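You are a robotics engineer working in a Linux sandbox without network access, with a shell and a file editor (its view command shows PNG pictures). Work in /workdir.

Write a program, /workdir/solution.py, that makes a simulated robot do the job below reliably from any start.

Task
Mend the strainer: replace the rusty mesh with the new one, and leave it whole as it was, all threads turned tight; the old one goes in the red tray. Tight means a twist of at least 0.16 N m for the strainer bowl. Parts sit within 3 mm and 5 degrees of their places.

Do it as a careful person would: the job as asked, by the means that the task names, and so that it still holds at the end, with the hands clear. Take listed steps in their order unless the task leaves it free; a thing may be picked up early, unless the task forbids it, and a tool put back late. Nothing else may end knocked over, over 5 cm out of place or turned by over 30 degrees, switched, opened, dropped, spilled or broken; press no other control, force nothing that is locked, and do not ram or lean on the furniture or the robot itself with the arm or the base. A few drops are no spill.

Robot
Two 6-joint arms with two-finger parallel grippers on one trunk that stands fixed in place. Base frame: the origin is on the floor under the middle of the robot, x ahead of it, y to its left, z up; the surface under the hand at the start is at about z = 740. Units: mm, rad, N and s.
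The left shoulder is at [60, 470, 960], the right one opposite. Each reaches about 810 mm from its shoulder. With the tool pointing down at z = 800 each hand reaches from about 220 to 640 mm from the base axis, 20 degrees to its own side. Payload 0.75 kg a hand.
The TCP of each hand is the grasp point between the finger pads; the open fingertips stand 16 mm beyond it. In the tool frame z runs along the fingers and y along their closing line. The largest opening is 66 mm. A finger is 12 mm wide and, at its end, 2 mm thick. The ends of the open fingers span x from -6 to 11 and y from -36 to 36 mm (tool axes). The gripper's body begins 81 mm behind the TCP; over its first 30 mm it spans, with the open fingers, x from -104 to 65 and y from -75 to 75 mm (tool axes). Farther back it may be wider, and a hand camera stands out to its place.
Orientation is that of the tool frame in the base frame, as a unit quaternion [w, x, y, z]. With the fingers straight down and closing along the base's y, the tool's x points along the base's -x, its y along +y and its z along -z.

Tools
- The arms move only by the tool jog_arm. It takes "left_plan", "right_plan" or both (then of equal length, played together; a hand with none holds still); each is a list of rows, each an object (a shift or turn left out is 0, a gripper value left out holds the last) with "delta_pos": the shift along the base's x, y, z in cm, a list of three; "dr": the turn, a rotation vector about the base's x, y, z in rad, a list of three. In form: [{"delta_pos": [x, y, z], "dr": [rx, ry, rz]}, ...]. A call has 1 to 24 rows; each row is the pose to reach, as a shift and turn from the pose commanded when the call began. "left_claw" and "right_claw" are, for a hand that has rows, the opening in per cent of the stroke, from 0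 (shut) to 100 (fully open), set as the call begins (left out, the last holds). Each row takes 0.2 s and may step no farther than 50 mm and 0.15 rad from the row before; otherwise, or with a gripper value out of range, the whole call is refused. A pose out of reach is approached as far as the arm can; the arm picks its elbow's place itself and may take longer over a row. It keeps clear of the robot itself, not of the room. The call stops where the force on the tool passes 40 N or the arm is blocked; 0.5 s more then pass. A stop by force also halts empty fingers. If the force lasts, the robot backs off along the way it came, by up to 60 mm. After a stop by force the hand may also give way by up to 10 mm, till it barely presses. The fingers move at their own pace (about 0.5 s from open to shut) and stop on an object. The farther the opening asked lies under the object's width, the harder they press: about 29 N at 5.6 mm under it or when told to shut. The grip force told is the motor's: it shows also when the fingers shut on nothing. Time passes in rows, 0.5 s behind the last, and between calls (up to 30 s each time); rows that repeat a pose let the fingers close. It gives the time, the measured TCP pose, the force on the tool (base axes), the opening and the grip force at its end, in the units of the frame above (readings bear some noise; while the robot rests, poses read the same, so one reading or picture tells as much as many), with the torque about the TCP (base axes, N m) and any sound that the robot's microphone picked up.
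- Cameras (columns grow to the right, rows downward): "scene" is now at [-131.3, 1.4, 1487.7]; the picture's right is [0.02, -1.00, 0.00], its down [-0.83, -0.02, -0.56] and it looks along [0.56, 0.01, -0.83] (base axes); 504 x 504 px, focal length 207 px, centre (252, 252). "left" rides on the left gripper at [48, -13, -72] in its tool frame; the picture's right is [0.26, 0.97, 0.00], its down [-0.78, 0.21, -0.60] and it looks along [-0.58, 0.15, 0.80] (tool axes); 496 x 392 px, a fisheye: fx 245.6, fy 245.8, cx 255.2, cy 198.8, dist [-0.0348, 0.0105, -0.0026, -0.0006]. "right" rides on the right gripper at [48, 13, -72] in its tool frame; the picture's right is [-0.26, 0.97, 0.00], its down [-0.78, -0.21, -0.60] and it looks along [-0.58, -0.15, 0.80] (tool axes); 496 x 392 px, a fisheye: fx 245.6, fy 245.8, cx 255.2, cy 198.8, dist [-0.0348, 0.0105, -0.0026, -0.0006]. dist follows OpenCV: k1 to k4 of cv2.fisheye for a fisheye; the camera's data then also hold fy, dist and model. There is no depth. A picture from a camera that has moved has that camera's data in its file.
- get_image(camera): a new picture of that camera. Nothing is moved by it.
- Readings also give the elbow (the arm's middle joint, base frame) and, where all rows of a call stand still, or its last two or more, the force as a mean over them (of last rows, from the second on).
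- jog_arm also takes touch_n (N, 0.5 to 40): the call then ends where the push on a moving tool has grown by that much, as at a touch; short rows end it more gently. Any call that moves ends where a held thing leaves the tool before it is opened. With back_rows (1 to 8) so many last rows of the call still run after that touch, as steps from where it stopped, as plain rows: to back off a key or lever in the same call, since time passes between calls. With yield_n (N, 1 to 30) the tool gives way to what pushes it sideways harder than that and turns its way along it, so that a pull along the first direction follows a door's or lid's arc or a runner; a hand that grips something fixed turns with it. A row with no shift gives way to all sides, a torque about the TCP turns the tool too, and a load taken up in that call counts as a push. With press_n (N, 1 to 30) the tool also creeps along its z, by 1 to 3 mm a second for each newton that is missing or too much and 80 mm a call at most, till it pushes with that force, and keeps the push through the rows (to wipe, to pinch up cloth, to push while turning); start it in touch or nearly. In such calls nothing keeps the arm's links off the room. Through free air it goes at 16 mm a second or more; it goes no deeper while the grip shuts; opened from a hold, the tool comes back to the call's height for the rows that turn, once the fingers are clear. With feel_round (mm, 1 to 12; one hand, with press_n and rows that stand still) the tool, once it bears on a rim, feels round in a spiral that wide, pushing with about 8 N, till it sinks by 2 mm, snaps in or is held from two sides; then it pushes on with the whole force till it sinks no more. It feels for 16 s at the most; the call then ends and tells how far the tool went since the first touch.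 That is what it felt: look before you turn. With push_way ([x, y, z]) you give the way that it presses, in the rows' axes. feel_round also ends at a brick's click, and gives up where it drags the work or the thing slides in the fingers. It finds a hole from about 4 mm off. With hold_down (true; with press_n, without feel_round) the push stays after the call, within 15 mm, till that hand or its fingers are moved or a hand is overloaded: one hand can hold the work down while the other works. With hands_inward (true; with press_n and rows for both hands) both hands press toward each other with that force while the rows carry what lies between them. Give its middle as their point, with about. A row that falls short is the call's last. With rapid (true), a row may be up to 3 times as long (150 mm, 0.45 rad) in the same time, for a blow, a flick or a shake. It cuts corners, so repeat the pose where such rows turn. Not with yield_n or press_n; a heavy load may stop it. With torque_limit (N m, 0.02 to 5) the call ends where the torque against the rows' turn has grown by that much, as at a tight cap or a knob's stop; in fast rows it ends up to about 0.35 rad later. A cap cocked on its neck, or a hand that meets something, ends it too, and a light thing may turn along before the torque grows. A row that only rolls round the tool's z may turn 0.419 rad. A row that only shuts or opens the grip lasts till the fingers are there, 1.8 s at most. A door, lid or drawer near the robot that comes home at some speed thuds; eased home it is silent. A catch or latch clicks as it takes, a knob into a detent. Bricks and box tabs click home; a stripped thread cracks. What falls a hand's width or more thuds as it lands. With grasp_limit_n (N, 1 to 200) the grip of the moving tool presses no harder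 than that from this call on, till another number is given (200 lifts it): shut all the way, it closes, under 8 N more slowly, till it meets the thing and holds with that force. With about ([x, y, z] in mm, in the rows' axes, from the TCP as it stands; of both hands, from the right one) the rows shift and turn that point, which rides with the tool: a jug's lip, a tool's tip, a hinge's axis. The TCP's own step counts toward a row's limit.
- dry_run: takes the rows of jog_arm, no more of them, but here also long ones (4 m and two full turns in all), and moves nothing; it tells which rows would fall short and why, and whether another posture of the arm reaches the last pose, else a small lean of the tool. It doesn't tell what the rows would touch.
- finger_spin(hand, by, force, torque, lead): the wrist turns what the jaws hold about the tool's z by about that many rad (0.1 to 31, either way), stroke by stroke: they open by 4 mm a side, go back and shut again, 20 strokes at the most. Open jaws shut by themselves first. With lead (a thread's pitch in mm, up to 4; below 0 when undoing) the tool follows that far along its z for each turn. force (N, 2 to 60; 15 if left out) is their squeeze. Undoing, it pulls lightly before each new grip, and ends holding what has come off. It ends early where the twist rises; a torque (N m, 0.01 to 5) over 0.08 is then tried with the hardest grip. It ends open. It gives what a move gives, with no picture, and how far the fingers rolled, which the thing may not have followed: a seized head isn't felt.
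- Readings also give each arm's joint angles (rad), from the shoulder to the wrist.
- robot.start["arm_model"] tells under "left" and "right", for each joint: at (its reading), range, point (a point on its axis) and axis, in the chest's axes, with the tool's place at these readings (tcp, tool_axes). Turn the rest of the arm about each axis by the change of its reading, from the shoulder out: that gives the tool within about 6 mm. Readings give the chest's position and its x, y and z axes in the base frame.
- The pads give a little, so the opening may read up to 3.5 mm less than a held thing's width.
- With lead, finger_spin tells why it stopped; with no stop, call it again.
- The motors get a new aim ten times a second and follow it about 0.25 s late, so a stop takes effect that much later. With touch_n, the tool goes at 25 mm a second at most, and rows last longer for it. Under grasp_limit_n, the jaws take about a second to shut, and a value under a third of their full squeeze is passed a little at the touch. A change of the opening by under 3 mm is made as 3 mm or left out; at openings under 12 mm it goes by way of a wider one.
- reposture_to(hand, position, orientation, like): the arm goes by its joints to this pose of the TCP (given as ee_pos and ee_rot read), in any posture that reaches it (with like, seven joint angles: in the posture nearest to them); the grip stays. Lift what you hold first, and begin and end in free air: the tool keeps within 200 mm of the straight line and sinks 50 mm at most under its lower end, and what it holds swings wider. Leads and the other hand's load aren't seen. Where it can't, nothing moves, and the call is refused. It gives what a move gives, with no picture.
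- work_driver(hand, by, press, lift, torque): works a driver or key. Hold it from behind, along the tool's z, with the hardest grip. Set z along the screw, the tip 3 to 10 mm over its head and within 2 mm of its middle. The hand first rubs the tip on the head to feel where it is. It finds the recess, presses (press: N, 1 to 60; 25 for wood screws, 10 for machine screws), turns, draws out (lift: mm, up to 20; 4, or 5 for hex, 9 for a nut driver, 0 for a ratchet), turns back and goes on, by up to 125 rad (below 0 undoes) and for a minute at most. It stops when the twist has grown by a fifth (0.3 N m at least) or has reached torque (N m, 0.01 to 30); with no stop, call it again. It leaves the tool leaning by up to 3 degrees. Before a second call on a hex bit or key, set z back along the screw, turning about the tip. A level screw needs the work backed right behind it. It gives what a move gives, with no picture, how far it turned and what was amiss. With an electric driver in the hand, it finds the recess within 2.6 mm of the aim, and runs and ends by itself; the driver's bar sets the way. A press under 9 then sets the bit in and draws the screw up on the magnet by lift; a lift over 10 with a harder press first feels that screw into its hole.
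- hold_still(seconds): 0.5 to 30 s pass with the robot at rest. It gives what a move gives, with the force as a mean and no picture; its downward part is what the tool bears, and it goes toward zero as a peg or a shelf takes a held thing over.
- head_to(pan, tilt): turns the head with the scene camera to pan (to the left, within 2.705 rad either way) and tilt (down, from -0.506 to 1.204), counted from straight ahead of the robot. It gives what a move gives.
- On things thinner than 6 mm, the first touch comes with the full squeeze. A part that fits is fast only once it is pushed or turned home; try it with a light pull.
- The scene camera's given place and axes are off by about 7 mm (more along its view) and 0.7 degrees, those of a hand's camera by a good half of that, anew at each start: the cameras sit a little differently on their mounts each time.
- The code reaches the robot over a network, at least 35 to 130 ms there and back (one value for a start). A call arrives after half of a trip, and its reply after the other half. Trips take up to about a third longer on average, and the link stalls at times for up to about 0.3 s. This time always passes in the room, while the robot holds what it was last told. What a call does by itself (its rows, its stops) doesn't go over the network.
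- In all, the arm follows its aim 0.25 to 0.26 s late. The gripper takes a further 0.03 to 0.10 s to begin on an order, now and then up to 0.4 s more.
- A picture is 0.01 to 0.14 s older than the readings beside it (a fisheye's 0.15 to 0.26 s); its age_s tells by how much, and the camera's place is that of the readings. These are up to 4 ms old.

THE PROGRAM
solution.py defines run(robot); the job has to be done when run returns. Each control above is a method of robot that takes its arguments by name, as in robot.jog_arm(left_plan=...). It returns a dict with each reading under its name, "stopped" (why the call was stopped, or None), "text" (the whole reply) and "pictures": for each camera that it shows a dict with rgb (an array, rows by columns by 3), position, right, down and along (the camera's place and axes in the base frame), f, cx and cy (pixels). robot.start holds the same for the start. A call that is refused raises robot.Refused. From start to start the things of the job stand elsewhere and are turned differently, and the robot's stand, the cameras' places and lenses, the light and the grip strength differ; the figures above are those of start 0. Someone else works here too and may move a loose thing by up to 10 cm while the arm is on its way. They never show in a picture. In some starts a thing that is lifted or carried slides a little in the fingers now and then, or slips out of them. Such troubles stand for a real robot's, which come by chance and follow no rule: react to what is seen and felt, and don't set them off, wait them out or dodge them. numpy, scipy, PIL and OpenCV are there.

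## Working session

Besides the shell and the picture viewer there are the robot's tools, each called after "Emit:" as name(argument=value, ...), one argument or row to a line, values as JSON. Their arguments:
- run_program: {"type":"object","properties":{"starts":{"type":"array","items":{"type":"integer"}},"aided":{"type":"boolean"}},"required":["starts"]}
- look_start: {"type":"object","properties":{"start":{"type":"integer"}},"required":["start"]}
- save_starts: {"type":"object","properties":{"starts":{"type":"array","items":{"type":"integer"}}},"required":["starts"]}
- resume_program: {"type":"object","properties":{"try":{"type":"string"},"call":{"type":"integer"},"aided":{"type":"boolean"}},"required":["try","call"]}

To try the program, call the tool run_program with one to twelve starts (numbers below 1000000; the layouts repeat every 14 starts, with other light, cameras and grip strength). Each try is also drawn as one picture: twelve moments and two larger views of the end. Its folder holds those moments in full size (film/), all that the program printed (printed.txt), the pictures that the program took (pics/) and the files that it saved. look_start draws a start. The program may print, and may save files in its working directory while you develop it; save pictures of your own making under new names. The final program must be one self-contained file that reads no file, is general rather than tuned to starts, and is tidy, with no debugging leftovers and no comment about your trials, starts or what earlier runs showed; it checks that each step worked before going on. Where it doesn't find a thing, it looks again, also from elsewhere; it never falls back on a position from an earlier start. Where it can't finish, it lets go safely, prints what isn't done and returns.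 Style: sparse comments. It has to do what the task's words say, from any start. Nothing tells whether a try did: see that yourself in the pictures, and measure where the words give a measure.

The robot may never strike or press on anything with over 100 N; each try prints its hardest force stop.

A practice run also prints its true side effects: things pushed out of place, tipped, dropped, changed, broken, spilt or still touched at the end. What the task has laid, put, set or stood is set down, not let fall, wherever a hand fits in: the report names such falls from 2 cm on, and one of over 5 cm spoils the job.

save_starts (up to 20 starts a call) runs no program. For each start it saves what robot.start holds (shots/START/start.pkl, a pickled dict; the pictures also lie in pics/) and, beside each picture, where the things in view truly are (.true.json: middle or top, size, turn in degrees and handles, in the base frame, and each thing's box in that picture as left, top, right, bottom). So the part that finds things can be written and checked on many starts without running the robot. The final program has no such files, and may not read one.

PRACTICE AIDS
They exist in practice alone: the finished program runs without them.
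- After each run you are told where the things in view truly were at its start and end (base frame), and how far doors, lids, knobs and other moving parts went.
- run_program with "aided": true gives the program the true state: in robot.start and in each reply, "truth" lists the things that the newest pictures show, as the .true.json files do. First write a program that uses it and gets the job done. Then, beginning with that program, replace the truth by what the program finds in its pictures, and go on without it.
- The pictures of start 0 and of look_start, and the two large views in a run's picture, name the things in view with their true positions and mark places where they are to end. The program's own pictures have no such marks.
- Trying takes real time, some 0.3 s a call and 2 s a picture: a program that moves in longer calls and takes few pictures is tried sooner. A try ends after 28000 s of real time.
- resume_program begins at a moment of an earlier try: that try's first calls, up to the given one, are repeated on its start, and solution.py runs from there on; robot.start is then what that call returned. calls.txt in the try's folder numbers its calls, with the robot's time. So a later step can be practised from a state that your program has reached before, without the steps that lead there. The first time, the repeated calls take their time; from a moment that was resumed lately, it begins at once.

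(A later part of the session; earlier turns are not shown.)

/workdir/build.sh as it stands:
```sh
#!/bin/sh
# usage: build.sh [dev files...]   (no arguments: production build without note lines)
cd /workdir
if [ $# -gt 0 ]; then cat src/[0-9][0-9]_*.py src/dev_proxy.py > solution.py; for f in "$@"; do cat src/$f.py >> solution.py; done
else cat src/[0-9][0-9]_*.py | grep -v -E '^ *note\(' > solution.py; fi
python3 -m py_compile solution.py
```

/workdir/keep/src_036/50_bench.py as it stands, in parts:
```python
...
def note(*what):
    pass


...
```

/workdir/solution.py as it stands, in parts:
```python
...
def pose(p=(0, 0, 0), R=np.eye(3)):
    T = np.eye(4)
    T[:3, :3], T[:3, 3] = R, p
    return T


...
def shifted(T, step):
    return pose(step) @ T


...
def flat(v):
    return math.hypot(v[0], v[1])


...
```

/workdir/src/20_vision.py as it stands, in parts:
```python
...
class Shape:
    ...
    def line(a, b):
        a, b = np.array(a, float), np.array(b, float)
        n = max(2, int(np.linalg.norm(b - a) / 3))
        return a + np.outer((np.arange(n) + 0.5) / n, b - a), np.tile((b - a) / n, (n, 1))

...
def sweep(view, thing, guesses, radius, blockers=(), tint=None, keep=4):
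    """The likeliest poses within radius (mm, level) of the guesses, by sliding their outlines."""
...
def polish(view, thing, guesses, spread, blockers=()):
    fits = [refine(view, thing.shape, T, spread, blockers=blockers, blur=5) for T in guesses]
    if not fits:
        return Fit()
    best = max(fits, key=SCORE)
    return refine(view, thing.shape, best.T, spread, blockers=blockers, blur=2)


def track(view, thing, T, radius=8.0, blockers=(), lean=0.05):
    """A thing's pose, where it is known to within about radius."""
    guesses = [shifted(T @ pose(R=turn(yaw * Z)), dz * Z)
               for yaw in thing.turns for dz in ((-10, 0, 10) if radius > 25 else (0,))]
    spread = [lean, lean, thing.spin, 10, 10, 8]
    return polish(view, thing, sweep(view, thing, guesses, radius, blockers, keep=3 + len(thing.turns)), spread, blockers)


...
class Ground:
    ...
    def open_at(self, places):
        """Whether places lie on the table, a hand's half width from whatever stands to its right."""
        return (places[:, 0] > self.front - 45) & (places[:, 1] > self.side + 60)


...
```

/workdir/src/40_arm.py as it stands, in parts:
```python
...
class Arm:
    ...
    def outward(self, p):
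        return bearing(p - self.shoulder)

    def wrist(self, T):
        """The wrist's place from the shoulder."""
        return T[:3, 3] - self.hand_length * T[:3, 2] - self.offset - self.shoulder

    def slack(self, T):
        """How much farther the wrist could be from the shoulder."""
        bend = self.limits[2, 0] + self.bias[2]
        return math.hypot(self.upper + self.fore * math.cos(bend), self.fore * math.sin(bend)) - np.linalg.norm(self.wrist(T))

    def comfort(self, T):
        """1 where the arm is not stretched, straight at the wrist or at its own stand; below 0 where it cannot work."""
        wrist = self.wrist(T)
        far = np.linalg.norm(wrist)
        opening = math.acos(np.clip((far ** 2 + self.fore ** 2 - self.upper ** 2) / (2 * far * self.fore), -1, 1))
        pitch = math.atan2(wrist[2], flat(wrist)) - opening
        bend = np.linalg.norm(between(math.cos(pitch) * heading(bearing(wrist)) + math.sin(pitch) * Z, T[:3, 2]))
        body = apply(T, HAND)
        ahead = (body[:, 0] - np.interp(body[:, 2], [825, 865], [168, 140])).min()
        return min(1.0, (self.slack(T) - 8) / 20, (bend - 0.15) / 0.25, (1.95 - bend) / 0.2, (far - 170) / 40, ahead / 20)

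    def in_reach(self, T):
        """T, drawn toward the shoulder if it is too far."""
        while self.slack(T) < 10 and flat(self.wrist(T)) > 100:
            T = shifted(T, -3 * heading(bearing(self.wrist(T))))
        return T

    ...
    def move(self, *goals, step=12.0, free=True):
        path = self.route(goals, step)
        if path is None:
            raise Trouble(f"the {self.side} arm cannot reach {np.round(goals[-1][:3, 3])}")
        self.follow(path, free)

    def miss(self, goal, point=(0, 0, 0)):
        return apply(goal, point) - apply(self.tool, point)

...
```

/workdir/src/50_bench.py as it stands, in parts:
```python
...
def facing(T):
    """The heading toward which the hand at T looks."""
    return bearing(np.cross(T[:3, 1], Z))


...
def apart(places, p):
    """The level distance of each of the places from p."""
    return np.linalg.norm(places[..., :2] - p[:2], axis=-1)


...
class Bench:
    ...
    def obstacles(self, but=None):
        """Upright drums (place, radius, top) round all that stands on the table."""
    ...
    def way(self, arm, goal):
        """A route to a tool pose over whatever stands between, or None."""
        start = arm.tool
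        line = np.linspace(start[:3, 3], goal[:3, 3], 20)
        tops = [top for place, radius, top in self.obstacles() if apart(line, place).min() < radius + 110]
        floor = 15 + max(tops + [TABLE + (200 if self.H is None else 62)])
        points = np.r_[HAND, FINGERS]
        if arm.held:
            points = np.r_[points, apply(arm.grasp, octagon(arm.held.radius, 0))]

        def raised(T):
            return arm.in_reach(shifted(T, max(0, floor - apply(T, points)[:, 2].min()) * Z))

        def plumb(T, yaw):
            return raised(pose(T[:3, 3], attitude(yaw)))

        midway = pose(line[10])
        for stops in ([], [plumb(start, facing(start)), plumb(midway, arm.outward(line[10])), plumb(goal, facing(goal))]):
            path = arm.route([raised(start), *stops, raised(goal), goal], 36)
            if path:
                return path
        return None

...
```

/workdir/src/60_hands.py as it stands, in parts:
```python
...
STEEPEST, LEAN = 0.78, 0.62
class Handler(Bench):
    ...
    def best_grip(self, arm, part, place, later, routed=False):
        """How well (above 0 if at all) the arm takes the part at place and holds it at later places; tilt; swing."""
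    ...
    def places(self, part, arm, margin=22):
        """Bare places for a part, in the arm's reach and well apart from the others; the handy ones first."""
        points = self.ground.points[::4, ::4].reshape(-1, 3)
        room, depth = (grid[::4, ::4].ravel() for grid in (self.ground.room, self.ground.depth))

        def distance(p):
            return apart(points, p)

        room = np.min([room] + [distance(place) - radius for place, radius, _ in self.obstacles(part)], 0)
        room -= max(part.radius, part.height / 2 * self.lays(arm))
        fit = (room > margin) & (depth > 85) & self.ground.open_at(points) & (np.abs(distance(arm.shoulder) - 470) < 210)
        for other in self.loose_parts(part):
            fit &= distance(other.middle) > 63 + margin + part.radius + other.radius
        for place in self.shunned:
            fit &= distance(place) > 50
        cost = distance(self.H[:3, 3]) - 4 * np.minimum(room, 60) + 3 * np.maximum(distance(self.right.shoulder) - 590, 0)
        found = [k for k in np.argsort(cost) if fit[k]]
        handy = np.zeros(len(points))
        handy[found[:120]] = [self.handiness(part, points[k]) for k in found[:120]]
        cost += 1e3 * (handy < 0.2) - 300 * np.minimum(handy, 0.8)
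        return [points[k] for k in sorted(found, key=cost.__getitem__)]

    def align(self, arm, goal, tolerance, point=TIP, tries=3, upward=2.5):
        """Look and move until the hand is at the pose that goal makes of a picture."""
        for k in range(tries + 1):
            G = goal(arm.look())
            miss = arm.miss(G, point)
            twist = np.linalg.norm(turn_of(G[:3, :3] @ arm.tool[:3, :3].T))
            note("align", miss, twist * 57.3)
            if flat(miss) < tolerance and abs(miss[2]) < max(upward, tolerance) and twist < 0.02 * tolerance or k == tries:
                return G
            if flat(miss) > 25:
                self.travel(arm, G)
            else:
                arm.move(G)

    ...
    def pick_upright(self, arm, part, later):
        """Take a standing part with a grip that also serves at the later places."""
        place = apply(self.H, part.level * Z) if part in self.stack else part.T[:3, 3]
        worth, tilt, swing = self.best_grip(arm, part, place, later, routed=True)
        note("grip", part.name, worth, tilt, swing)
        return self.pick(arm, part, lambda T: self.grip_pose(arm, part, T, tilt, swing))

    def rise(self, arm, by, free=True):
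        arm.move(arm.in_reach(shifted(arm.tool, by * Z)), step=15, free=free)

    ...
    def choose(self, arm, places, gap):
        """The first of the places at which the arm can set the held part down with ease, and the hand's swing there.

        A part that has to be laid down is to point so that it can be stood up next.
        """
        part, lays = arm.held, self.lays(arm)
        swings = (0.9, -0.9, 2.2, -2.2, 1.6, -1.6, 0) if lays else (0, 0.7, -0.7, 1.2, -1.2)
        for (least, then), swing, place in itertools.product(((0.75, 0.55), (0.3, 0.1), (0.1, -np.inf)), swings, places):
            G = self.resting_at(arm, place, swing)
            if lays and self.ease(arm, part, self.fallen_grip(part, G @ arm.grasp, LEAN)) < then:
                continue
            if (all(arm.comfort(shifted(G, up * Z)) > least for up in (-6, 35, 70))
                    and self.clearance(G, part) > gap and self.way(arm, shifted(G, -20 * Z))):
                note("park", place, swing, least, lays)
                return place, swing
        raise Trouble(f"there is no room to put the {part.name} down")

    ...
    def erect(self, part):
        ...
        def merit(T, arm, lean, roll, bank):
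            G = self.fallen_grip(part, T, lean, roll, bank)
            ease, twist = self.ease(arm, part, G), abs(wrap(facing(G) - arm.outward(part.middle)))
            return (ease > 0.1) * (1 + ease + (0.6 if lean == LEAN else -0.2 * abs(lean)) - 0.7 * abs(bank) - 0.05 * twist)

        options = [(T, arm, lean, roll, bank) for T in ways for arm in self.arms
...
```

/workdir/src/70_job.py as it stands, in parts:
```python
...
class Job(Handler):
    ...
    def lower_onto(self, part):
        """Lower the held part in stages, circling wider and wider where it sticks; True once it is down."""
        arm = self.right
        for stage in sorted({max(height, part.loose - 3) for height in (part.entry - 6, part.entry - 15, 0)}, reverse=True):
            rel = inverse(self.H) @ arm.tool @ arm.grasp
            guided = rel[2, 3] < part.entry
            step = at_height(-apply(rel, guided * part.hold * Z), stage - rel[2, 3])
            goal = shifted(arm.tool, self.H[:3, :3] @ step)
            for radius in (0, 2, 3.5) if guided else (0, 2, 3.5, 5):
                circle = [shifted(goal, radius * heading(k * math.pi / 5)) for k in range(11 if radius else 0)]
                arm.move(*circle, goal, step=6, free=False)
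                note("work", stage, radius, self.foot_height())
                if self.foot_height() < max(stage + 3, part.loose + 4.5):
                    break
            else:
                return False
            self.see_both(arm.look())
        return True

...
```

```bash
cd /workdir && python3 - <<'E'
def sub(f,a,b,n=1):
    s=open(f).read(); assert s.count(a)==n,(f,a,s.count(a)); open(f,'w').write(s.replace(a,b))
B='src/50_bench.py'; J='src/70_job.py'; H='src/60_hands.py'; S='src/30_shapes.py'; V='src/20_vision.py'; A='src/40_arm.py'
sub(V,'''    spread = [lean, lean, thing.spin, 10, 10, 8]
    return polish(view, thing, sweep(view, thing, guesses, radius, blockers, keep=3 + len(thing.turns)), spread, blockers)''',
'''    guesses = sweep(view, thing, guesses, radius, blockers, keep=3 + len(thing.turns))
    return polish(view, thing, guesses, [lean, lean, thing.spin, 10, 10, 8], blockers)''')
sub(A,'''        return math.hypot(self.upper + self.fore * math.cos(bend), self.fore * math.sin(bend)) - np.linalg.norm(self.wrist(T))''',
'''        reach = math.hypot(self.upper + self.fore * math.cos(bend), self.fore * math.sin(bend))
        return reach - np.linalg.norm(self.wrist(T))''')
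sub(A,'''        return min(1.0, (self.slack(T) - 8) / 20, (bend - 0.15) / 0.25, (1.95 - bend) / 0.2, (far - 170) / 40, ahead / 20)''',
'''        return min(1.0, (self.slack(T) - 8) / 20, (far - 170) / 40, ahead / 20,
                   (bend - 0.15) / 0.25, (1.95 - bend) / 0.2)''')
sub(B,'''        midway = pose(line[10])
        for stops in ([], [plumb(start, facing(start)), plumb(midway, arm.outward(line[10])), plumb(goal, facing(goal))]):''',
'''        detour = [plumb(start, facing(start)), plumb(pose(line[10]), arm.outward(line[10])), plumb(goal, facing(goal))]
        for stops in ([], detour):''')
sub(H,'''
        def distance(p):
            return apart(points, p)

        room = np.min([room] + [distance(place) - radius for place, radius, _ in self.obstacles(part)], 0)
''','''        room = np.min([room] + [apart(points, place) - radius for place, radius, _ in self.obstacles(part)], 0)
''')
sub(H,'''        fit = (room > margin) & (depth > 85) & self.ground.open_at(points) & (np.abs(distance(arm.shoulder) - 470) < 210)
''','''        fit = (room > margin) & (depth > 85) & self.ground.open_at(points)
        fit &= np.abs(apart(points, arm.shoulder) - 470) < 210
''')
sub(H,'distance(other.middle)','apart(points, other.middle)'); sub(H,'distance(place) > 50','apart(points, place) > 50')
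sub(H,'''        cost = distance(self.H[:3, 3]) - 4 * np.minimum(room, 60) + 3 * np.maximum(distance(self.right.shoulder) - 590, 0)
''','''        stretch = np.maximum(apart(points, self.right.shoulder) - 590, 0)
        cost = apart(points, self.H[:3, 3]) - 4 * np.minimum(room, 60) + 3 * stretch
''')
sub(H,'''            if flat(miss) < tolerance and abs(miss[2]) < max(upward, tolerance) and twist < 0.02 * tolerance or k == tries:
''','''            there = flat(miss) < tolerance and abs(miss[2]) < max(upward, tolerance) and twist < 0.02 * tolerance
            if there or k == tries:
''')
sub(H,'''        for (least, then), swing, place in itertools.product(((0.75, 0.55), (0.3, 0.1), (0.1, -np.inf)), swings, places):
''','''        demands = (0.75, 0.55), (0.3, 0.1), (0.1, -np.inf)
        for (least, then), swing, place in itertools.product(demands, swings, places):
''')
sub(H,'''            return (ease > 0.1) * (1 + ease + (0.6 if lean == LEAN else -0.2 * abs(lean)) - 0.7 * abs(bank) - 0.05 * twist)
''','''            gain = 0.6 if lean == LEAN else -0.2 * abs(lean)
            return (ease > 0.1) * (1 + ease + gain - 0.7 * abs(bank) - 0.05 * twist)
''')
sub(J,'''        for stage in sorted({max(height, part.loose - 3) for height in (part.entry - 6, part.entry - 15, 0)}, reverse=True):
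''','''        stages = {max(height, part.loose - 3) for height in (part.entry - 6, part.entry - 15, 0)}
        for stage in sorted(stages, reverse=True):
''')
sub(H,'''    def rise(self, arm, by, free=True):
        arm.move(arm.in_reach(shifted(arm.tool, by * Z)), step=15, free=free)''','''    def rise(self, arm, by):
        arm.move(arm.in_reach(shifted(arm.tool, by * Z)), step=15)''')
sub(H,'''        worth, tilt, swing = self.best_grip(arm, part, place, later, routed=True)
        note("grip", part.name, worth, tilt, swing)''','''        _, tilt, swing = self.best_grip(arm, part, place, later, routed=True)
        note("grip", part.name, _, tilt, swing)''')
E
./build.sh; awk 'length>120' solution.py | wc -l; grep -c "distance(" solution.py; mkdir -p keep/src_038 && cp src/*.py keep/src_038/
```

```text
0
0
```

Emit:
run_program(
  starts=[300,301,302,303,304,305,306,307,308,309,310,311],
)

```text
start 300: the program ran to its end; ended at 596 s after 431 calls; force stops 0; side effects: none; picture: runs/038_start300/film.png
truly, at the start (base frame, mm): strainer head middle [438.0, -94.0, 799.0], turned -123.0 degrees; new mesh middle [432.0, 219.0, 774.0], turned -54.0 degrees; strainer cover middle [438.0, -94.0, 856.0], turned -123.0 degrees; scrap top [307.0, -320.0, 744.0], turned -92.0 degrees; strainer board middle [479.0, 244.0, 744.0], turned -88.0 degrees; red tray middle [307.0, -320.0, 755.0], turned -92.0 degrees; leaflet middle [750.0, 11.0, 873.0], turned -93.0 degrees
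truly, at the end (base frame, mm): strainer head middle [436.0, -94.0, 799.0], turned -122.0 degrees; new mesh middle [437.0, -94.0, 824.0], turned -96.0 degrees; strainer cover middle [436.0, -94.0, 856.0], turned -127.0 degrees; rusty mesh middle [305.0, -321.0, 770.0], turned -137.0 degrees; scrap top [307.0, -319.0, 744.0], turned -92.0 degrees; red tray middle [307.0, -319.0, 755.0], turned -92.0 degrees; strainer board middle [479.0, 244.0, 744.0], turned -88.0 degrees; purple towel middle [611.0, 518.0, 768.0], its own corners [[577.0, 557.0, 775.0], [549.0, 487.0, 803.0], [700.0, 462.0, 786.0], [702.0, 582.0, 757.0]], 19% lying open; green linen box middle [610.0, 520.0, 775.0], turned -90.0 degrees; banded pack of pillowcases middle [378.0, -786.0, 967.0], turned 179.0 degrees; banded pack of pillowcases middle [378.0, -786.0, 932.0], turned -178.0 degrees; banded pack of pillowcases middle [377.0, -786.0, 897.0], turned -178.0 degrees
The strainer is mended.

start 301: the program ran to its end; ended at 681 s after 496 calls; force stops 0; side effects: none; picture: runs/038_start301/film.png
truly, at the start (base frame, mm): strainer head middle [493.0, -66.0, 799.0], turned -149.0 degrees; new mesh middle [424.0, 264.0, 774.0], turned -14.0 degrees; strainer cover middle [493.0, -66.0, 856.0], turned -149.0 degrees; scrap top [384.0, -363.0, 744.0], turned -111.0 degrees; strainer board middle [476.0, 253.0, 744.0], turned -75.0 degrees; red tray middle [384.0, -363.0, 755.0], turned -111.0 degrees
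truly, at the end (base frame, mm): strainer head middle [487.0, -68.0, 799.0], turned -146.0 degrees; new mesh middle [487.0, -68.0, 824.0], turned -46.0 degrees; strainer cover middle [487.0, -68.0, 856.0], turned -149.0 degrees; rusty mesh middle [383.0, -362.0, 770.0], turned -175.0 degrees; scrap top [384.0, -363.0, 744.0], turned -111.0 degrees; red tray middle [384.0, -363.0, 755.0], turned -111.0 degrees; strainer board middle [476.0, 253.0, 744.0], turned -75.0 degrees; purple towel middle [611.0, 518.0, 768.0], its own corners [[577.0, 557.0, 775.0], [549.0, 487.0, 803.0], [700.0, 462.0, 786.0], [702.0, 582.0, 757.0]], 19% lying open; green linen box middle [610.0, 520.0, 775.0], turned -90.0 degrees; banded pack of pillowcases middle [378.0, -786.0, 967.0], turned 179.0 degrees; banded pack of pillowcases middle [378.0, -786.0, 932.0], turned -178.0 degrees; banded pack of pillowcases middle [377.0, -786.0, 897.0], turned -178.0 degrees
While fetching the new mesh: the new mesh is not where it was.
The strainer is mended.

start 302: the program ran to its end; ended at 1942 s after 678 calls; force stops 0; side effects: none; picture: runs/038_start302/film.png
truly, at the start (base frame, mm): strainer head middle [377.0, -51.0, 799.0], turned -38.0 degrees; new mesh middle [412.0, 267.0, 774.0], turned 146.0 degrees; strainer cover middle [377.0, -51.0, 856.0], turned -38.0 degrees; scrap top [385.0, -307.0, 744.0], turned -100.0 degrees; red tray middle [385.0, -307.0, 755.0], turned -100.0 degrees; strainer board middle [439.0, 258.0, 744.0], turned -69.0 degrees; leaflet middle [743.0, -2.0, 873.0], turned -82.0 degrees
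truly, at the end (base frame, mm): strainer head middle [376.0, -51.0, 799.0], turned -37.0 degrees; new mesh middle [376.0, -51.0, 824.0], turned 160.0 degrees; mesh keeper middle [376.0, -51.0, 859.0], turned -38.0 degrees; strainer bowl middle [481.0, 154.0, 771.0], turned -2.0 degrees; strainer cover middle [531.0, -181.0, 798.0], turned -59.0 degrees; rusty mesh middle [385.0, -307.0, 770.0], turned -63.0 degrees; scrap top [385.0, -307.0, 744.0], turned -100.0 degrees; red tray middle [385.0, -307.0, 755.0], turned -100.0 degrees; strainer board middle [439.0, 258.0, 744.0], turned -69.0 degrees; purple towel middle [611.0, 519.0, 768.0], its own corners [[577.0, 558.0, 775.0], [549.0, 487.0, 803.0], [700.0, 463.0, 786.0], [702.0, 583.0, 757.0]], 19% lying open; green linen box middle [610.0, 520.0, 775.0], turned -90.0 degrees; banded pack of pillowcases middle [378.0, -786.0, 967.0], turned 179.0 degrees; banded pack of pillowcases middle [378.0, -786.0, 932.0], turned -178.0 degrees; banded pack of pillowcases middle [378.0, -786.0, 897.0], turned -178.0 degrees
While taking off the keeper: the keeper does not come off.
While screwing on the bowl: the right arm was stopped: stopped in row 4 (right hand): the held thing left the tool; the commanded pose is now the measured one.
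While screwing on the bowl: the bowl is not where it was.
While screwing on the bowl: the bowl is not where it was.
While screwing on the bowl: the fingers missed the bowl.
While screwing on the bowl: the bowl is not where it was.
While screwing on the bowl: the bowl is not where it was.
Not done: screwing on the bowl; pressing on the cover; checking the work.

start 303: the program ran to its end; ended at 604 s after 428 calls; force stops 0; side effects: none; picture: runs/038_start303/film.png
truly, at the start (base frame, mm): strainer head middle [443.0, -48.0, 799.0], turned -118.0 degrees; new mesh middle [411.0, 213.0, 774.0], turned 141.0 degrees; strainer cover middle [443.0, -48.0, 856.0], turned -118.0 degrees; scrap top [453.0, -400.0, 744.0], turned -103.0 degrees; strainer board middle [524.0, 196.0, 744.0], turned -91.0 degrees; red tray middle [453.0, -400.0, 755.0], turned -103.0 degrees
truly, at the end (base frame, mm): strainer head middle [442.0, -48.0, 799.0], turned -118.0 degrees; new mesh middle [443.0, -49.0, 824.0], turned 107.0 degrees; strainer cover middle [442.0, -48.0, 856.0], turned -121.0 degrees; rusty mesh middle [452.0, -400.0, 770.0], turned -157.0 degrees; scrap top [453.0, -400.0, 744.0], turned -103.0 degrees; red tray middle [453.0, -400.0, 755.0], turned -103.0 degrees; strainer board middle [524.0, 196.0, 744.0], turned -91.0 degrees; purple towel middle [661.0, 468.0, 768.0], its own corners [[627.0, 507.0, 775.0], [599.0, 437.0, 803.0], [750.0, 412.0, 786.0], [752.0, 532.0, 757.0]], 19% lying open; green linen box middle [660.0, 470.0, 775.0], turned -90.0 degrees
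The strainer is mended.

start 304: the program ran to its end; ended at 715 s after 452 calls; force stops 0; side effects: none; picture: runs/038_start304/film.png
truly, at the start (base frame, mm): strainer head middle [370.0, -13.0, 799.0], turned -114.0 degrees; new mesh middle [373.0, 277.0, 774.0], turned 6.0 degrees; strainer cover middle [370.0, -13.0, 856.0], turned -114.0 degrees; scrap top [419.0, -372.0, 744.0], turned -61.0 degrees; strainer board middle [396.0, 234.0, 744.0], turned -101.0 degrees; red tray middle [419.0, -372.0, 755.0], turned -61.0 degrees; leaflet middle [751.0, 68.0, 873.0], turned -85.0 degrees
truly, at the end (base frame, mm): strainer head middle [371.0, -14.0, 799.0], turned -115.0 degrees; new mesh middle [371.0, -14.0, 824.0], turned 115.0 degrees; strainer cover middle [371.0, -14.0, 856.0], turned -115.0 degrees; rusty mesh middle [421.0, -373.0, 770.0], turned -155.0 degrees; scrap top [419.0, -372.0, 744.0], turned -61.0 degrees; red tray middle [419.0, -372.0, 755.0], turned -61.0 degrees; strainer board middle [396.0, 234.0, 744.0], turned -101.0 degrees; purple towel middle [611.0, 518.0, 768.0], its own corners [[577.0, 557.0, 775.0], [549.0, 487.0, 803.0], [700.0, 462.0, 786.0], [702.0, 582.0, 757.0]], 19% lying open; green linen box middle [610.0, 520.0, 775.0], turned -90.0 degrees; banded pack of pillowcases middle [378.0, -786.0, 967.0], turned 179.0 degrees; banded pack of pillowcases middle [378.0, -786.0, 932.0], turned -178.0 degrees; banded pack of pillowcases middle [377.0, -786.0, 897.0], turned -178.0 degrees
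While putting on the new mesh: the new mesh is not where it was.
The strainer is mended.

start 305: the program ran to its end; ended at 578 s after 434 calls; force stops 0; side effects: none; picture: runs/038_start305/film.png
truly, at the start (base frame, mm): strainer head middle [391.0, -60.0, 799.0], turned -116.0 degrees; new mesh middle [356.0, 167.0, 774.0], turned 12.0 degrees; strainer cover middle [391.0, -60.0, 856.0], turned -116.0 degrees; scrap top [290.0, -352.0, 744.0], turned -94.0 degrees; strainer board middle [346.0, 236.0, 744.0], turned -82.0 degrees; red tray middle [290.0, -352.0, 755.0], turned -94.0 degrees; leaflet middle [687.0, -45.0, 873.0], turned -76.0 degrees
truly, at the end (base frame, mm): strainer head middle [388.0, -62.0, 799.0], turned -115.0 degrees; new mesh middle [388.0, -61.0, 824.0], turned 38.0 degrees; strainer cover middle [388.0, -62.0, 856.0], turned -117.0 degrees; rusty mesh middle [291.0, -351.0, 770.0], turned -139.0 degrees; scrap top [290.0, -352.0, 744.0], turned -94.0 degrees; red tray middle [290.0, -352.0, 755.0], turned -94.0 degrees; strainer board middle [346.0, 236.0, 744.0], turned -82.0 degrees; purple towel middle [561.0, 518.0, 768.0], its own corners [[527.0, 557.0, 775.0], [499.0, 487.0, 803.0], [650.0, 462.0, 786.0], [652.0, 582.0, 757.0]], 19% lying open; green linen box middle [560.0, 520.0, 775.0], turned -90.0 degrees; banded pack of pillowcases middle [328.0, -786.0, 967.0], turned 179.0 degrees; banded pack of pillowcases middle [328.0, -786.0, 932.0], turned -178.0 degrees; banded pack of pillowcases middle [327.0, -786.0, 897.0], turned -178.0 degrees
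The strainer is mended.

start 306: the program ran to its end; ended at 564 s after 412 calls; force stops 0; side effects: none; picture: runs/038_start306/film.png
truly, at the start (base frame, mm): strainer head middle [305.0, -24.0, 799.0], turned -96.0 degrees; new mesh middle [263.0, 169.0, 774.0], turned 140.0 degrees; strainer cover middle [305.0, -24.0, 856.0], turned -96.0 degrees; scrap top [317.0, -357.0, 744.0], turned -52.0 degrees; strainer board middle [363.0, 238.0, 744.0], turned -88.0 degrees; red tray middle [317.0, -357.0, 755.0], turned -52.0 degrees
truly, at the end (base frame, mm): strainer head middle [306.0, -26.0, 799.0], turned -98.0 degrees; new mesh middle [306.0, -27.0, 824.0], turned 132.0 degrees; strainer cover middle [306.0, -26.0, 856.0], turned -93.0 degrees; rusty mesh middle [319.0, -356.0, 770.0], turned -137.0 degrees; scrap top [317.0, -357.0, 744.0], turned -52.0 degrees; red tray middle [317.0, -357.0, 755.0], turned -52.0 degrees; strainer board middle [363.0, 238.0, 744.0], turned -88.0 degrees; purple towel middle [511.0, 518.0, 768.0], its own corners [[477.0, 557.0, 775.0], [449.0, 487.0, 803.0], [600.0, 462.0, 786.0], [602.0, 582.0, 757.0]], 19% lying open; green linen box middle [510.0, 520.0, 775.0], turned -90.0 degrees; teal t-shirt middle [690.0, -513.0, 770.0], its own corners (two of the hem, then the upper outer ends) [[636.0, -529.0, 741.0], [648.0, -467.0, 741.0], [672.0, -417.0, 741.0], [735.0, -531.0, 741.0]], the middle of its top edge [678.0, -462.0, 773.0], 21% lying open; banded pack of pillowcases middle [278.0, -786.0, 967.0], turned 179.0 degrees; banded pack of pillowcases middle [278.0, -786.0, 932.0], turned -178.0 degrees; banded pack of pillowcases middle [277.0, -786.0, 897.0], turned -178.0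 degrees
The strainer is mended.

start 307: the program ran to its end; ended at 559 s after 400 calls; force stops 0; side effects: none; picture: runs/038_start307/film.png
truly, at the start (base frame, mm): strainer head middle [499.0, -131.0, 799.0], turned -59.0 degrees; new mesh middle [403.0, 60.0, 774.0], turned -58.0 degrees; strainer cover middle [499.0, -131.0, 856.0], turned -59.0 degrees; scrap top [468.0, -418.0, 744.0], turned -59.0 degrees; red tray middle [468.0, -418.0, 755.0], turned -59.0 degrees; strainer board middle [457.0, 138.0, 744.0], turned -92.0 degrees
truly, at the end (base frame, mm): strainer head middle [496.0, -132.0, 799.0], turned -58.0 degrees; new mesh middle [497.0, -131.0, 824.0], turned -77.0 degrees; strainer cover middle [496.0, -132.0, 856.0], turned -60.0 degrees; rusty mesh middle [470.0, -419.0, 770.0], turned -91.0 degrees; scrap top [468.0, -418.0, 744.0], turned -59.0 degrees; red tray middle [468.0, -418.0, 755.0], turned -59.0 degrees; strainer board middle [457.0, 138.0, 744.0], turned -92.0 degrees; purple towel middle [661.0, 418.0, 768.0], its own corners [[627.0, 457.0, 775.0], [599.0, 387.0, 803.0], [750.0, 362.0, 786.0], [752.0, 482.0, 757.0]], 19% lying open; green linen box middle [660.0, 420.0, 775.0], turned -90.0 degrees
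The strainer is mended.

start 308: the program ran to its end; ended at 606 s after 411 calls; force stops 0; side effects: none; picture: runs/038_start308/film.png
truly, at the start (base frame, mm): strainer head middle [438.0, -96.0, 799.0], turned -75.0 degrees; new mesh middle [422.0, 277.0, 774.0], turned 112.0 degrees; strainer cover middle [438.0, -96.0, 856.0], turned -75.0 degrees; scrap top [426.0, -339.0, 744.0], turned -69.0 degrees; red tray middle [426.0, -339.0, 755.0], turned -69.0 degrees; strainer board middle [460.0, 268.0, 744.0], turned -100.0 degrees
truly, at the end (base frame, mm): strainer head middle [437.0, -97.0, 799.0], turned -75.0 degrees; new mesh middle [438.0, -97.0, 824.0], turned 68.0 degrees; strainer cover middle [437.0, -97.0, 856.0], turned -74.0 degrees; rusty mesh middle [428.0, -341.0, 770.0], turned -99.0 degrees; scrap top [427.0, -339.0, 744.0], turned -69.0 degrees; red tray middle [427.0, -339.0, 755.0], turned -69.0 degrees; strainer board middle [460.0, 268.0, 744.0], turned -100.0 degrees; purple towel middle [661.0, 519.0, 768.0], its own corners [[627.0, 558.0, 775.0], [599.0, 487.0, 803.0], [750.0, 463.0, 786.0], [752.0, 583.0, 757.0]], 19% lying open; green linen box middle [660.0, 520.0, 775.0], turned -90.0 degrees; banded pack of pillowcases middle [428.0, -786.0, 967.0], turned 179.0 degrees; banded pack of pillowcases middle [428.0, -786.0, 932.0], turned -178.0 degrees; banded pack of pillowcases middle [428.0, -786.0, 897.0], turned -178.0 degrees
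The strainer is mended.

start 309: the program ran to its end; ended at 695 s after 489 calls; force stops 0; side effects: none; picture: runs/038_start309/film.png
truly, at the start (base frame, mm): strainer head middle [497.0, -147.0, 799.0], turned -165.0 degrees; new mesh middle [519.0, 122.0, 774.0], turned 180.0 degrees; strainer cover middle [497.0, -147.0, 856.0], turned -165.0 degrees; scrap top [419.0, -397.0, 744.0], turned -71.0 degrees; red tray middle [419.0, -397.0, 755.0], turned -71.0 degrees; strainer board middle [500.0, 188.0, 744.0], turned -89.0 degrees
truly, at the end (base frame, mm): strainer head middle [497.0, -147.0, 799.0], turned -165.0 degrees; new mesh middle [497.0, -147.0, 824.0], turned 145.0 degrees; strainer cover middle [497.0, -147.0, 856.0], turned -165.0 degrees; rusty mesh middle [420.0, -398.0, 770.0], turned 177.0 degrees; scrap top [419.0, -397.0, 744.0], turned -71.0 degrees; red tray middle [419.0, -397.0, 755.0], turned -71.0 degrees; strainer board middle [500.0, 188.0, 744.0], turned -89.0 degrees; purple towel middle [661.0, 468.0, 768.0], its own corners [[627.0, 507.0, 775.0], [599.0, 437.0, 803.0], [750.0, 412.0, 786.0], [752.0, 532.0, 757.0]], 19% lying open; green linen box middle [660.0, 470.0, 775.0], turned -90.0 degrees; banded pack of pillowcases middle [428.0, -836.0, 967.0], turned 179.0 degrees
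While pressing on the keeper: the keeper is not where it was.
While pressing on the keeper: the fingers missed the keeper.
The strainer is mended.

start 310: the program ran to its end; ended at 657 s after 436 calls; force stops 0; side effects: none; picture: runs/038_start310/film.png
truly, at the start (base frame, mm): strainer head middle [384.0, -101.0, 799.0], turned -143.0 degrees; new mesh middle [358.0, 218.0, 774.0], turned 162.0 degrees; strainer cover middle [384.0, -101.0, 856.0], turned -143.0 degrees; scrap top [376.0, -346.0, 744.0], turned -76.0 degrees; red tray middle [376.0, -346.0, 755.0], turned -76.0 degrees; strainer board middle [466.0, 267.0, 744.0], turned -88.0 degrees; leaflet middle [736.0, -59.0, 873.0], turned -91.0 degrees
truly, at the end (base frame, mm): strainer head middle [385.0, -97.0, 799.0], turned -144.0 degrees; new mesh middle [386.0, -96.0, 824.0], turned 127.0 degrees; strainer cover middle [385.0, -97.0, 856.0], turned -142.0 degrees; rusty mesh middle [376.0, -346.0, 770.0], turned -173.0 degrees; scrap top [376.0, -346.0, 744.0], turned -76.0 degrees; red tray middle [376.0, -346.0, 755.0], turned -76.0 degrees; strainer board middle [466.0, 267.0, 744.0], turned -88.0 degrees; purple towel middle [611.0, 518.0, 768.0], its own corners [[577.0, 557.0, 775.0], [549.0, 487.0, 803.0], [700.0, 462.0, 786.0], [702.0, 582.0, 757.0]], 19% lying open; green linen box middle [610.0, 520.0, 775.0], turned -90.0 degrees; banded pack of pillowcases middle [378.0, -786.0, 967.0], turned 179.0 degrees; banded pack of pillowcases middle [378.0, -786.0, 932.0], turned -178.0 degrees; banded pack of pillowcases middle [377.0, -786.0, 897.0], turned -178.0 degrees
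While taking off the keeper: the keeper does not come off.
The strainer is mended.

start 311: the program ran to its end; ended at 317 s after 150 calls; force stops 4, the hardest at 48 N; side effects: none; picture: runs/038_start311/film.png
truly, at the start (base frame, mm): strainer head middle [392.0, -10.0, 799.0], turned -121.0 degrees; new mesh middle [288.0, 211.0, 754.0], turned -82.0 degrees; strainer cover middle [392.0, -10.0, 856.0], turned -121.0 degrees; scrap top [351.0, -342.0, 744.0], turned -57.0 degrees; strainer board middle [438.0, 260.0, 744.0], turned -82.0 degrees; red tray middle [351.0, -342.0, 755.0], turned -57.0 degrees
truly, at the end (base frame, mm): strainer head middle [392.0, -10.0, 799.0], turned -121.0 degrees; new mesh middle [288.0, 211.0, 754.0], turned -82.0 degrees; strainer cover middle [392.0, -10.0, 856.0], turned -121.0 degrees; scrap top [351.0, -342.0, 744.0], turned -57.0 degrees; banded pack of hand towels middle [189.0, -801.0, 650.0], turned 179.0 degrees; red tray middle [351.0, -342.0, 755.0], turned -57.0 degrees; strainer board middle [438.0, 260.0, 744.0], turned -82.0 degrees; banded pack of pillowcases middle [378.0, -786.0, 897.0], turned -178.0 degrees; banded pack of hand towels middle [190.0, -801.0, 590.0], turned -178.0 degrees; banded pack of pillowcases middle [378.0, -786.0, 932.0], turned -178.0 degrees; green flannel middle [39.0, -832.0, 883.0], its own corners [[149.0, -717.0, 883.0], [-69.0, -720.0, 883.0], [-67.0, -940.0, 886.0], [150.0, -938.0, 883.0]], 100% lying open; banded pack of pillowcases middle [378.0, -786.0, 967.0], turned 179.0 degrees; banded pack of hand towels middle [188.0, -801.0, 530.0], turned 179.0 degrees; purple towel middle [611.0, 519.0, 768.0], its own corners [[577.0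, 558.0, 775.0], [549.0, 487.0, 803.0], [700.0, 463.0, 786.0], [702.0, 583.0, 757.0]], 19% lying open; green linen box middle [610.0, 520.0, 775.0], turned -90.0 degrees
While fetching the new mesh: the new mesh is not where it was.
While fetching the new mesh: the fingers missed the new mesh.
While fetching the new mesh: the right arm was stopped: stopped in row 5 (right hand): the force on the tool passed its limit at 40 N (the readings are from after the stop); the commanded pose is now the measured one.
While fetching the new mesh: the right arm was stopped: stopped in row 4 (right hand): the force on the tool passed its limit at 40 N (the readings are from after the stop); the commanded pose is now the measured one.
While fetching the new mesh: the right arm was stopped: stopped in row 4 (right hand): the force on the tool passed its limit at 40 N (the readings are from after the stop); the commanded pose is now the measured one.
While fetching the new mesh: the right arm was stopped: stopped in row 4 (right hand): the force on the tool passed its limit at 48 N (the readings are from after the stop) (hand on the robot's body); the commanded pose is now the measured one.
While letting go: the right arm fell short.
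Not done: fetching the new mesh; taking off the cover; taking off the bowl; taking off the keeper; putting the rusty mesh in the tray; putting on the new mesh; pressing on the keeper; screwing on the bowl; pressing on the cover; checking the work.
```

```bash
cd /workdir
ls runs/038_start311 runs/038_start311/pics | head -80 | tr '\n' ' '; cat runs/038_start311/calls.txt | awk '{printf "%s:%s ", $1, $4}' | cut -c1-2500
```

```text
runs/038_start311: calls.txt film film.png pics printed.txt solution.py  runs/038_start311/pics: 000_left.json 000_left.png 000_right.json 000_right.png 000_scene.json 000_scene.png 005_scene.json 005_scene.png 009_left.json 009_left.png 011_left.json 011_left.png 014_left.json 014_left.png 016_left.json 016_left.png 022_right.json 022_right.png 024_right.json 024_right.png 027_right.json 027_right.png 029_right.json 029_right.png 035_left.json 035_left.png 039_left.json 039_left.png 043_left.json 043_left.png 047_left.json 047_left.png 051_left.json 051_left.png 055_left.json 055_left.png 059_left.json 059_left.png 063_left.json 063_left.png 068_right.json 068_right.png 073_left.json 073_left.png 077_left.json 077_left.png 082_right.json 082_right.png 086_right.json 086_right.png 090_right.json 090_right.png 093_right.json 093_right.png 097_right.json 097_right.png 100_right.json 100_right.png 104_right.json 104_right.png 108_right.json 108_right.png 111_right.json 111_right.png 115_right.json 115_right.png 118_right.json 118_right.png 122_right.json 122_right.png 125_right.json 1:jog_arm 2:jog_arm 3:head_to 4:get_image 5:jog_arm 6:jog_arm 7:get_image 8:jog_arm 9:get_image 10:jog_arm 11:get_image 12:jog_arm 13:get_image 14:jog_arm 15:jog_arm 16:jog_arm 17:get_image 18:jog_arm 19:get_image 20:jog_arm 21:get_image 22:jog_arm 23:get_image 24:jog_arm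 25:jog_arm 26:jog_arm 27:get_image 28:jog_arm 29:jog_arm 30:get_image 31:jog_arm 32:jog_arm 33:get_image 34:jog_arm 35:jog_arm 36:get_image 37:jog_arm 38:jog_arm 39:get_image 40:jog_arm 41:jog_arm 42:get_image 43:jog_arm 44:jog_arm 45:get_image 46:jog_arm 47:jog_arm 48:get_image 49:jog_arm 50:jog_arm 51:jog_arm 52:get_image 53:jog_arm 54:jog_arm 55:jog_arm 56:get_image 57:jog_arm 58:jog_arm 59:get_image 60:jog_arm 61:jog_arm 62:jog_arm 63:get_image 64:jog_arm 65:jog_arm 66:get_image 67:jog_arm 68:jog_arm 69:get_image 70:jog_arm 71:jog_arm 72:get_image 73:jog_arm 74:jog_arm 75:get_image 76:jog_arm 77:jog_arm 78:get_image 79:jog_arm 80:jog_arm 81:get_image 82:jog_arm 83:jog_arm 84:get_image 85:jog_arm 86:jog_arm 87:get_image 88:jog_arm 89:jog_arm 90:get_image 91:jog_arm 92:jog_arm 93:get_image 94:jog_arm 95:jog_arm 96:get_image 97:jog_arm 98:jog_arm 99:get_image 100:jog_arm 101:jog_arm 102:jog_arm 103:jog_arm 104:get_image 105:jog_arm 106:jog_arm 107:get_image 108:jog_arm 109:jog_arm 110:get_image 111:jog_arm 112:jog_arm 113:get_image 114:jog_arm 115:jog_arm 116:get_image 117:jog_arm 118:jog_arm 119:get_image 120:jog_arm 121:jog_arm 122:get_image 123:jog_arm 124:get_image 125:jog_arm 126:get_image 127:jog_arm 128:get_image 129:jog_arm 130:get_image 131:jog_arm 132:get_image 133:jog_arm 134:get_image 135:jog_arm 136:get_image 137:jog_arm 138:get_image 139:jog_arm 140:jog_arm 141:jog_arm 142:jog_arm 143:jog_arm 144:jog_arm 145:jog_arm 146:jog_arm 147:jog_arm 148:jog_arm 149:jog_arm 150:jog_arm 
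```

View /workdir/runs/038_start311/film.png

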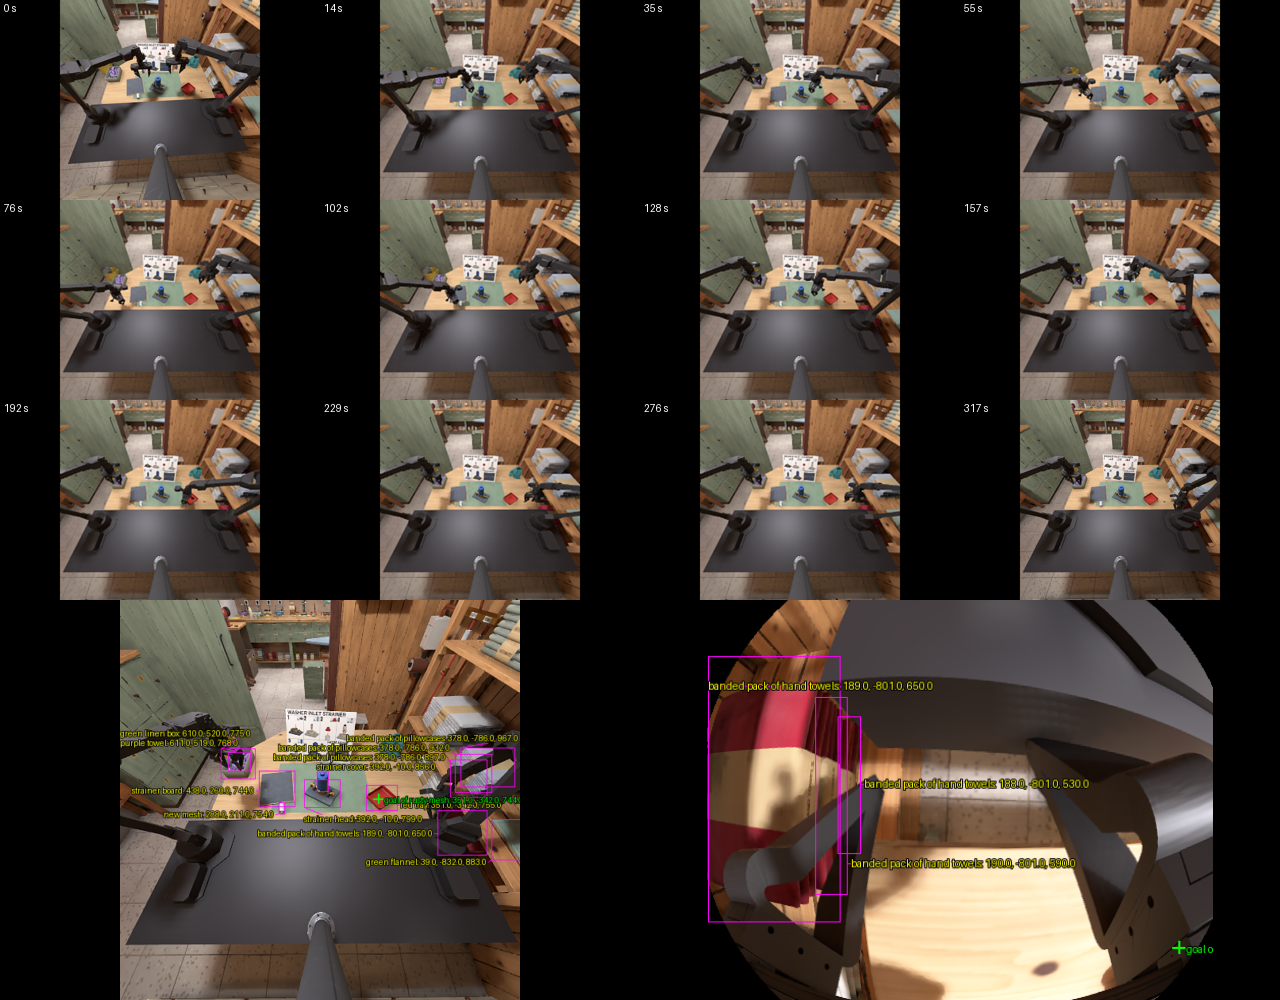

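```bash
cd /workdir && cat tools/mont.py; cat tools/lib.py | head -40; cat runs/038_start311/pics/035_left.json | cut -c1-600; ls runs/038_start311/pics/*.png | sed 's/.*\///' | tr '\n' ' '
```

```text
import sys
from PIL import Image, ImageDraw
# usage: mont.py out cols scale rot files...
out,cols,scale,rot=sys.argv[1],int(sys.argv[2]),float(sys.argv[3]),int(sys.argv[4])
fs=sys.argv[5:]
ims=[]
for f in fs:
    crop=None
    if ':' in f:
        f,c=f.split(':'); crop=tuple(map(int,c.split(',')))
    im=Image.open(f).convert('RGB')
    if crop: im=im.crop(crop)
    if rot: im=im.rotate(rot,expand=True)
    im=im.resize((int(im.width*scale),int(im.height*scale)),Image.BICUBIC)
    ImageDraw.Draw(im).text((3,3),'/'.join(f.split('/')[-3::2]),fill=(255,255,0))
    ims.append(im)
w=max(i.width for i in ims);h=max(i.height for i in ims)
W=Image.new('RGB',(w*cols,h*((len(ims)+cols-1)//cols)))
for i,im in enumerate(ims): W.paste(im,((i%cols)*w,(i//cols)*h))
W.save(out)
import pickle, math, sys
import numpy as np, cv2
from scipy.spatial.transform import Rotation as Rot
from scipy.optimize import least_squares
sys.path.insert(0,'/workdir/src')
from dev_base import mat, rotv, tool, DOWN
def load(run):
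    L=pickle.load(open(f'/workdir/runs/{run}/log.pkl','rb')); out=[]; last={}
    for t,r in L:
        last={**last,'pictures':{},**r}; out.append((t,last))
    return out
def camR(p): 
    M=np.array([p['right'],p['down'],p['along']]).T
    u,_,v=np.linalg.svd(M); return u@v
def proj(p,X,R=None,t=None):
    R=camR(p) if R is None else R; t=np.array(p['position']) if t is None else t
    q=(np.asarray(X,float)-t)@R
    if 'dist' in p:
        r=np.hypot(q[...,0],q[...,1])+1e-12; th=np.arctan2(r,q[...,2]); k=p['dist']; t2=th*th
        d=th*(1+t2*(k[0]+t2*(k[1]+t2*(k[2]+t2*k[3]))))/r
        return np.stack([p['cx']+p['f']*q[...,0]*d,p['cy']+p['fy']*q[...,1]*d],-1)
    return np.stack([p['cx']+p['f']*q[...,0]/q[...,2],p['cy']+p['f']*q[...,1]/q[...,2]],-1)
def ray(p,uv):
    uv=np.asarray(uv,float)
    x=(uv[...,0]-p['cx'])/p['f']; y=(uv[...,1]-p['cy'])/p.get('fy',p['f'])
    if 'dist' in p:
        d=np.hypot(x,y)+1e-12; th=d.copy(); k=p['dist']
        for i in range(8):
            t2=th*th; th=d/(1+t2*(k[0]+t2*(k[1]+t2*(k[2]+t2*k[3]))))
        return np.stack([np.sin(th)*x/d,np.sin(th)*y/d,np.cos(th)],-1)
    v=np.stack([x,y,np.ones_like(x)],-1); return v/np.linalg.norm(v,axis=-1,keepdims=True)
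def circ(c,r,n=60):
    a=np.linspace(0,2*np.pi,n); return np.array(c)+r*np.stack([np.cos(a),np.sin(a),0*a],1)
def rect(c,yaw,sx,sy,n=15):
    P=np.array([[1,1,0],[-1,1,0],[-1,-1,0],[1,-1,0],[1,1,0]])*[sx/2,sy/2,0]
    P=np.concatenate([np.linspace(P[i],P[i+1],n) for i in range(4)])
    return P@rotv([0,0,yaw]).T+c
def up(p,s=3): return cv2.resize(np.ascontiguousarray(p['rgb']),None,fx=s,fy=s,interpolation=cv2.INTER_CUBIC)
def line(im,uv,col,s=3):
    cv2.polylines(im,[np.round(((uv+.5)*s-.5)*16).astype(np.int32)],False,col,1,cv2.LINE_AA,4)
{"position": [226.0, 304.7, 995.0], "right": [0.4606, 0.8862, 0.0495], "down": [0.7065, -0.3999, 0.5838], "along": [0.5372, -0.2339, -0.8104], "f": 245.6, "cx": 255.2, "cy": 198.8, "fy": 245.8, "dist": [-0.0348, 0.0105, -0.0026, -0.0006], "model": "fisheye", "age_s": 0.175}
000_left.png 000_right.png 000_scene.png 005_scene.png 009_left.png 011_left.png 014_left.png 016_left.png 022_right.png 024_right.png 027_right.png 029_right.png 035_left.png 039_left.png 043_left.png 047_left.png 051_left.png 055_left.png 059_left.png 063_left.png 068_right.png 073_left.png 077_left.png 082_right.png 086_right.png 090_right.png 093_right.png 097_right.png 100_right.png 104_right.png 108_right.png 111_right.png 115_right.png 118_right.png 122_right.png 125_right.png 131_right.png 134_right.png 138_right.png 141_right.png 144_right.png 148_right.png 151_right.png 153_right.png 155_right.png 158_right.png 160_right.png 162_right.png 164_right.png 166_right.png 168_right.png 
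```

```bash
cd /workdir && P=runs/038_start311/pics; python3 tools/mont.py /tmp/m.png 4 0.9 0 $P/035_left.png $P/039_left.png $P/043_left.png $P/047_left.png $P/051_left.png $P/055_left.png $P/059_left.png $P/063_left.png $P/115_right.png $P/118_right.png $P/122_right.png $P/125_right.png; ./build.sh none
```

```text
(no output)
```

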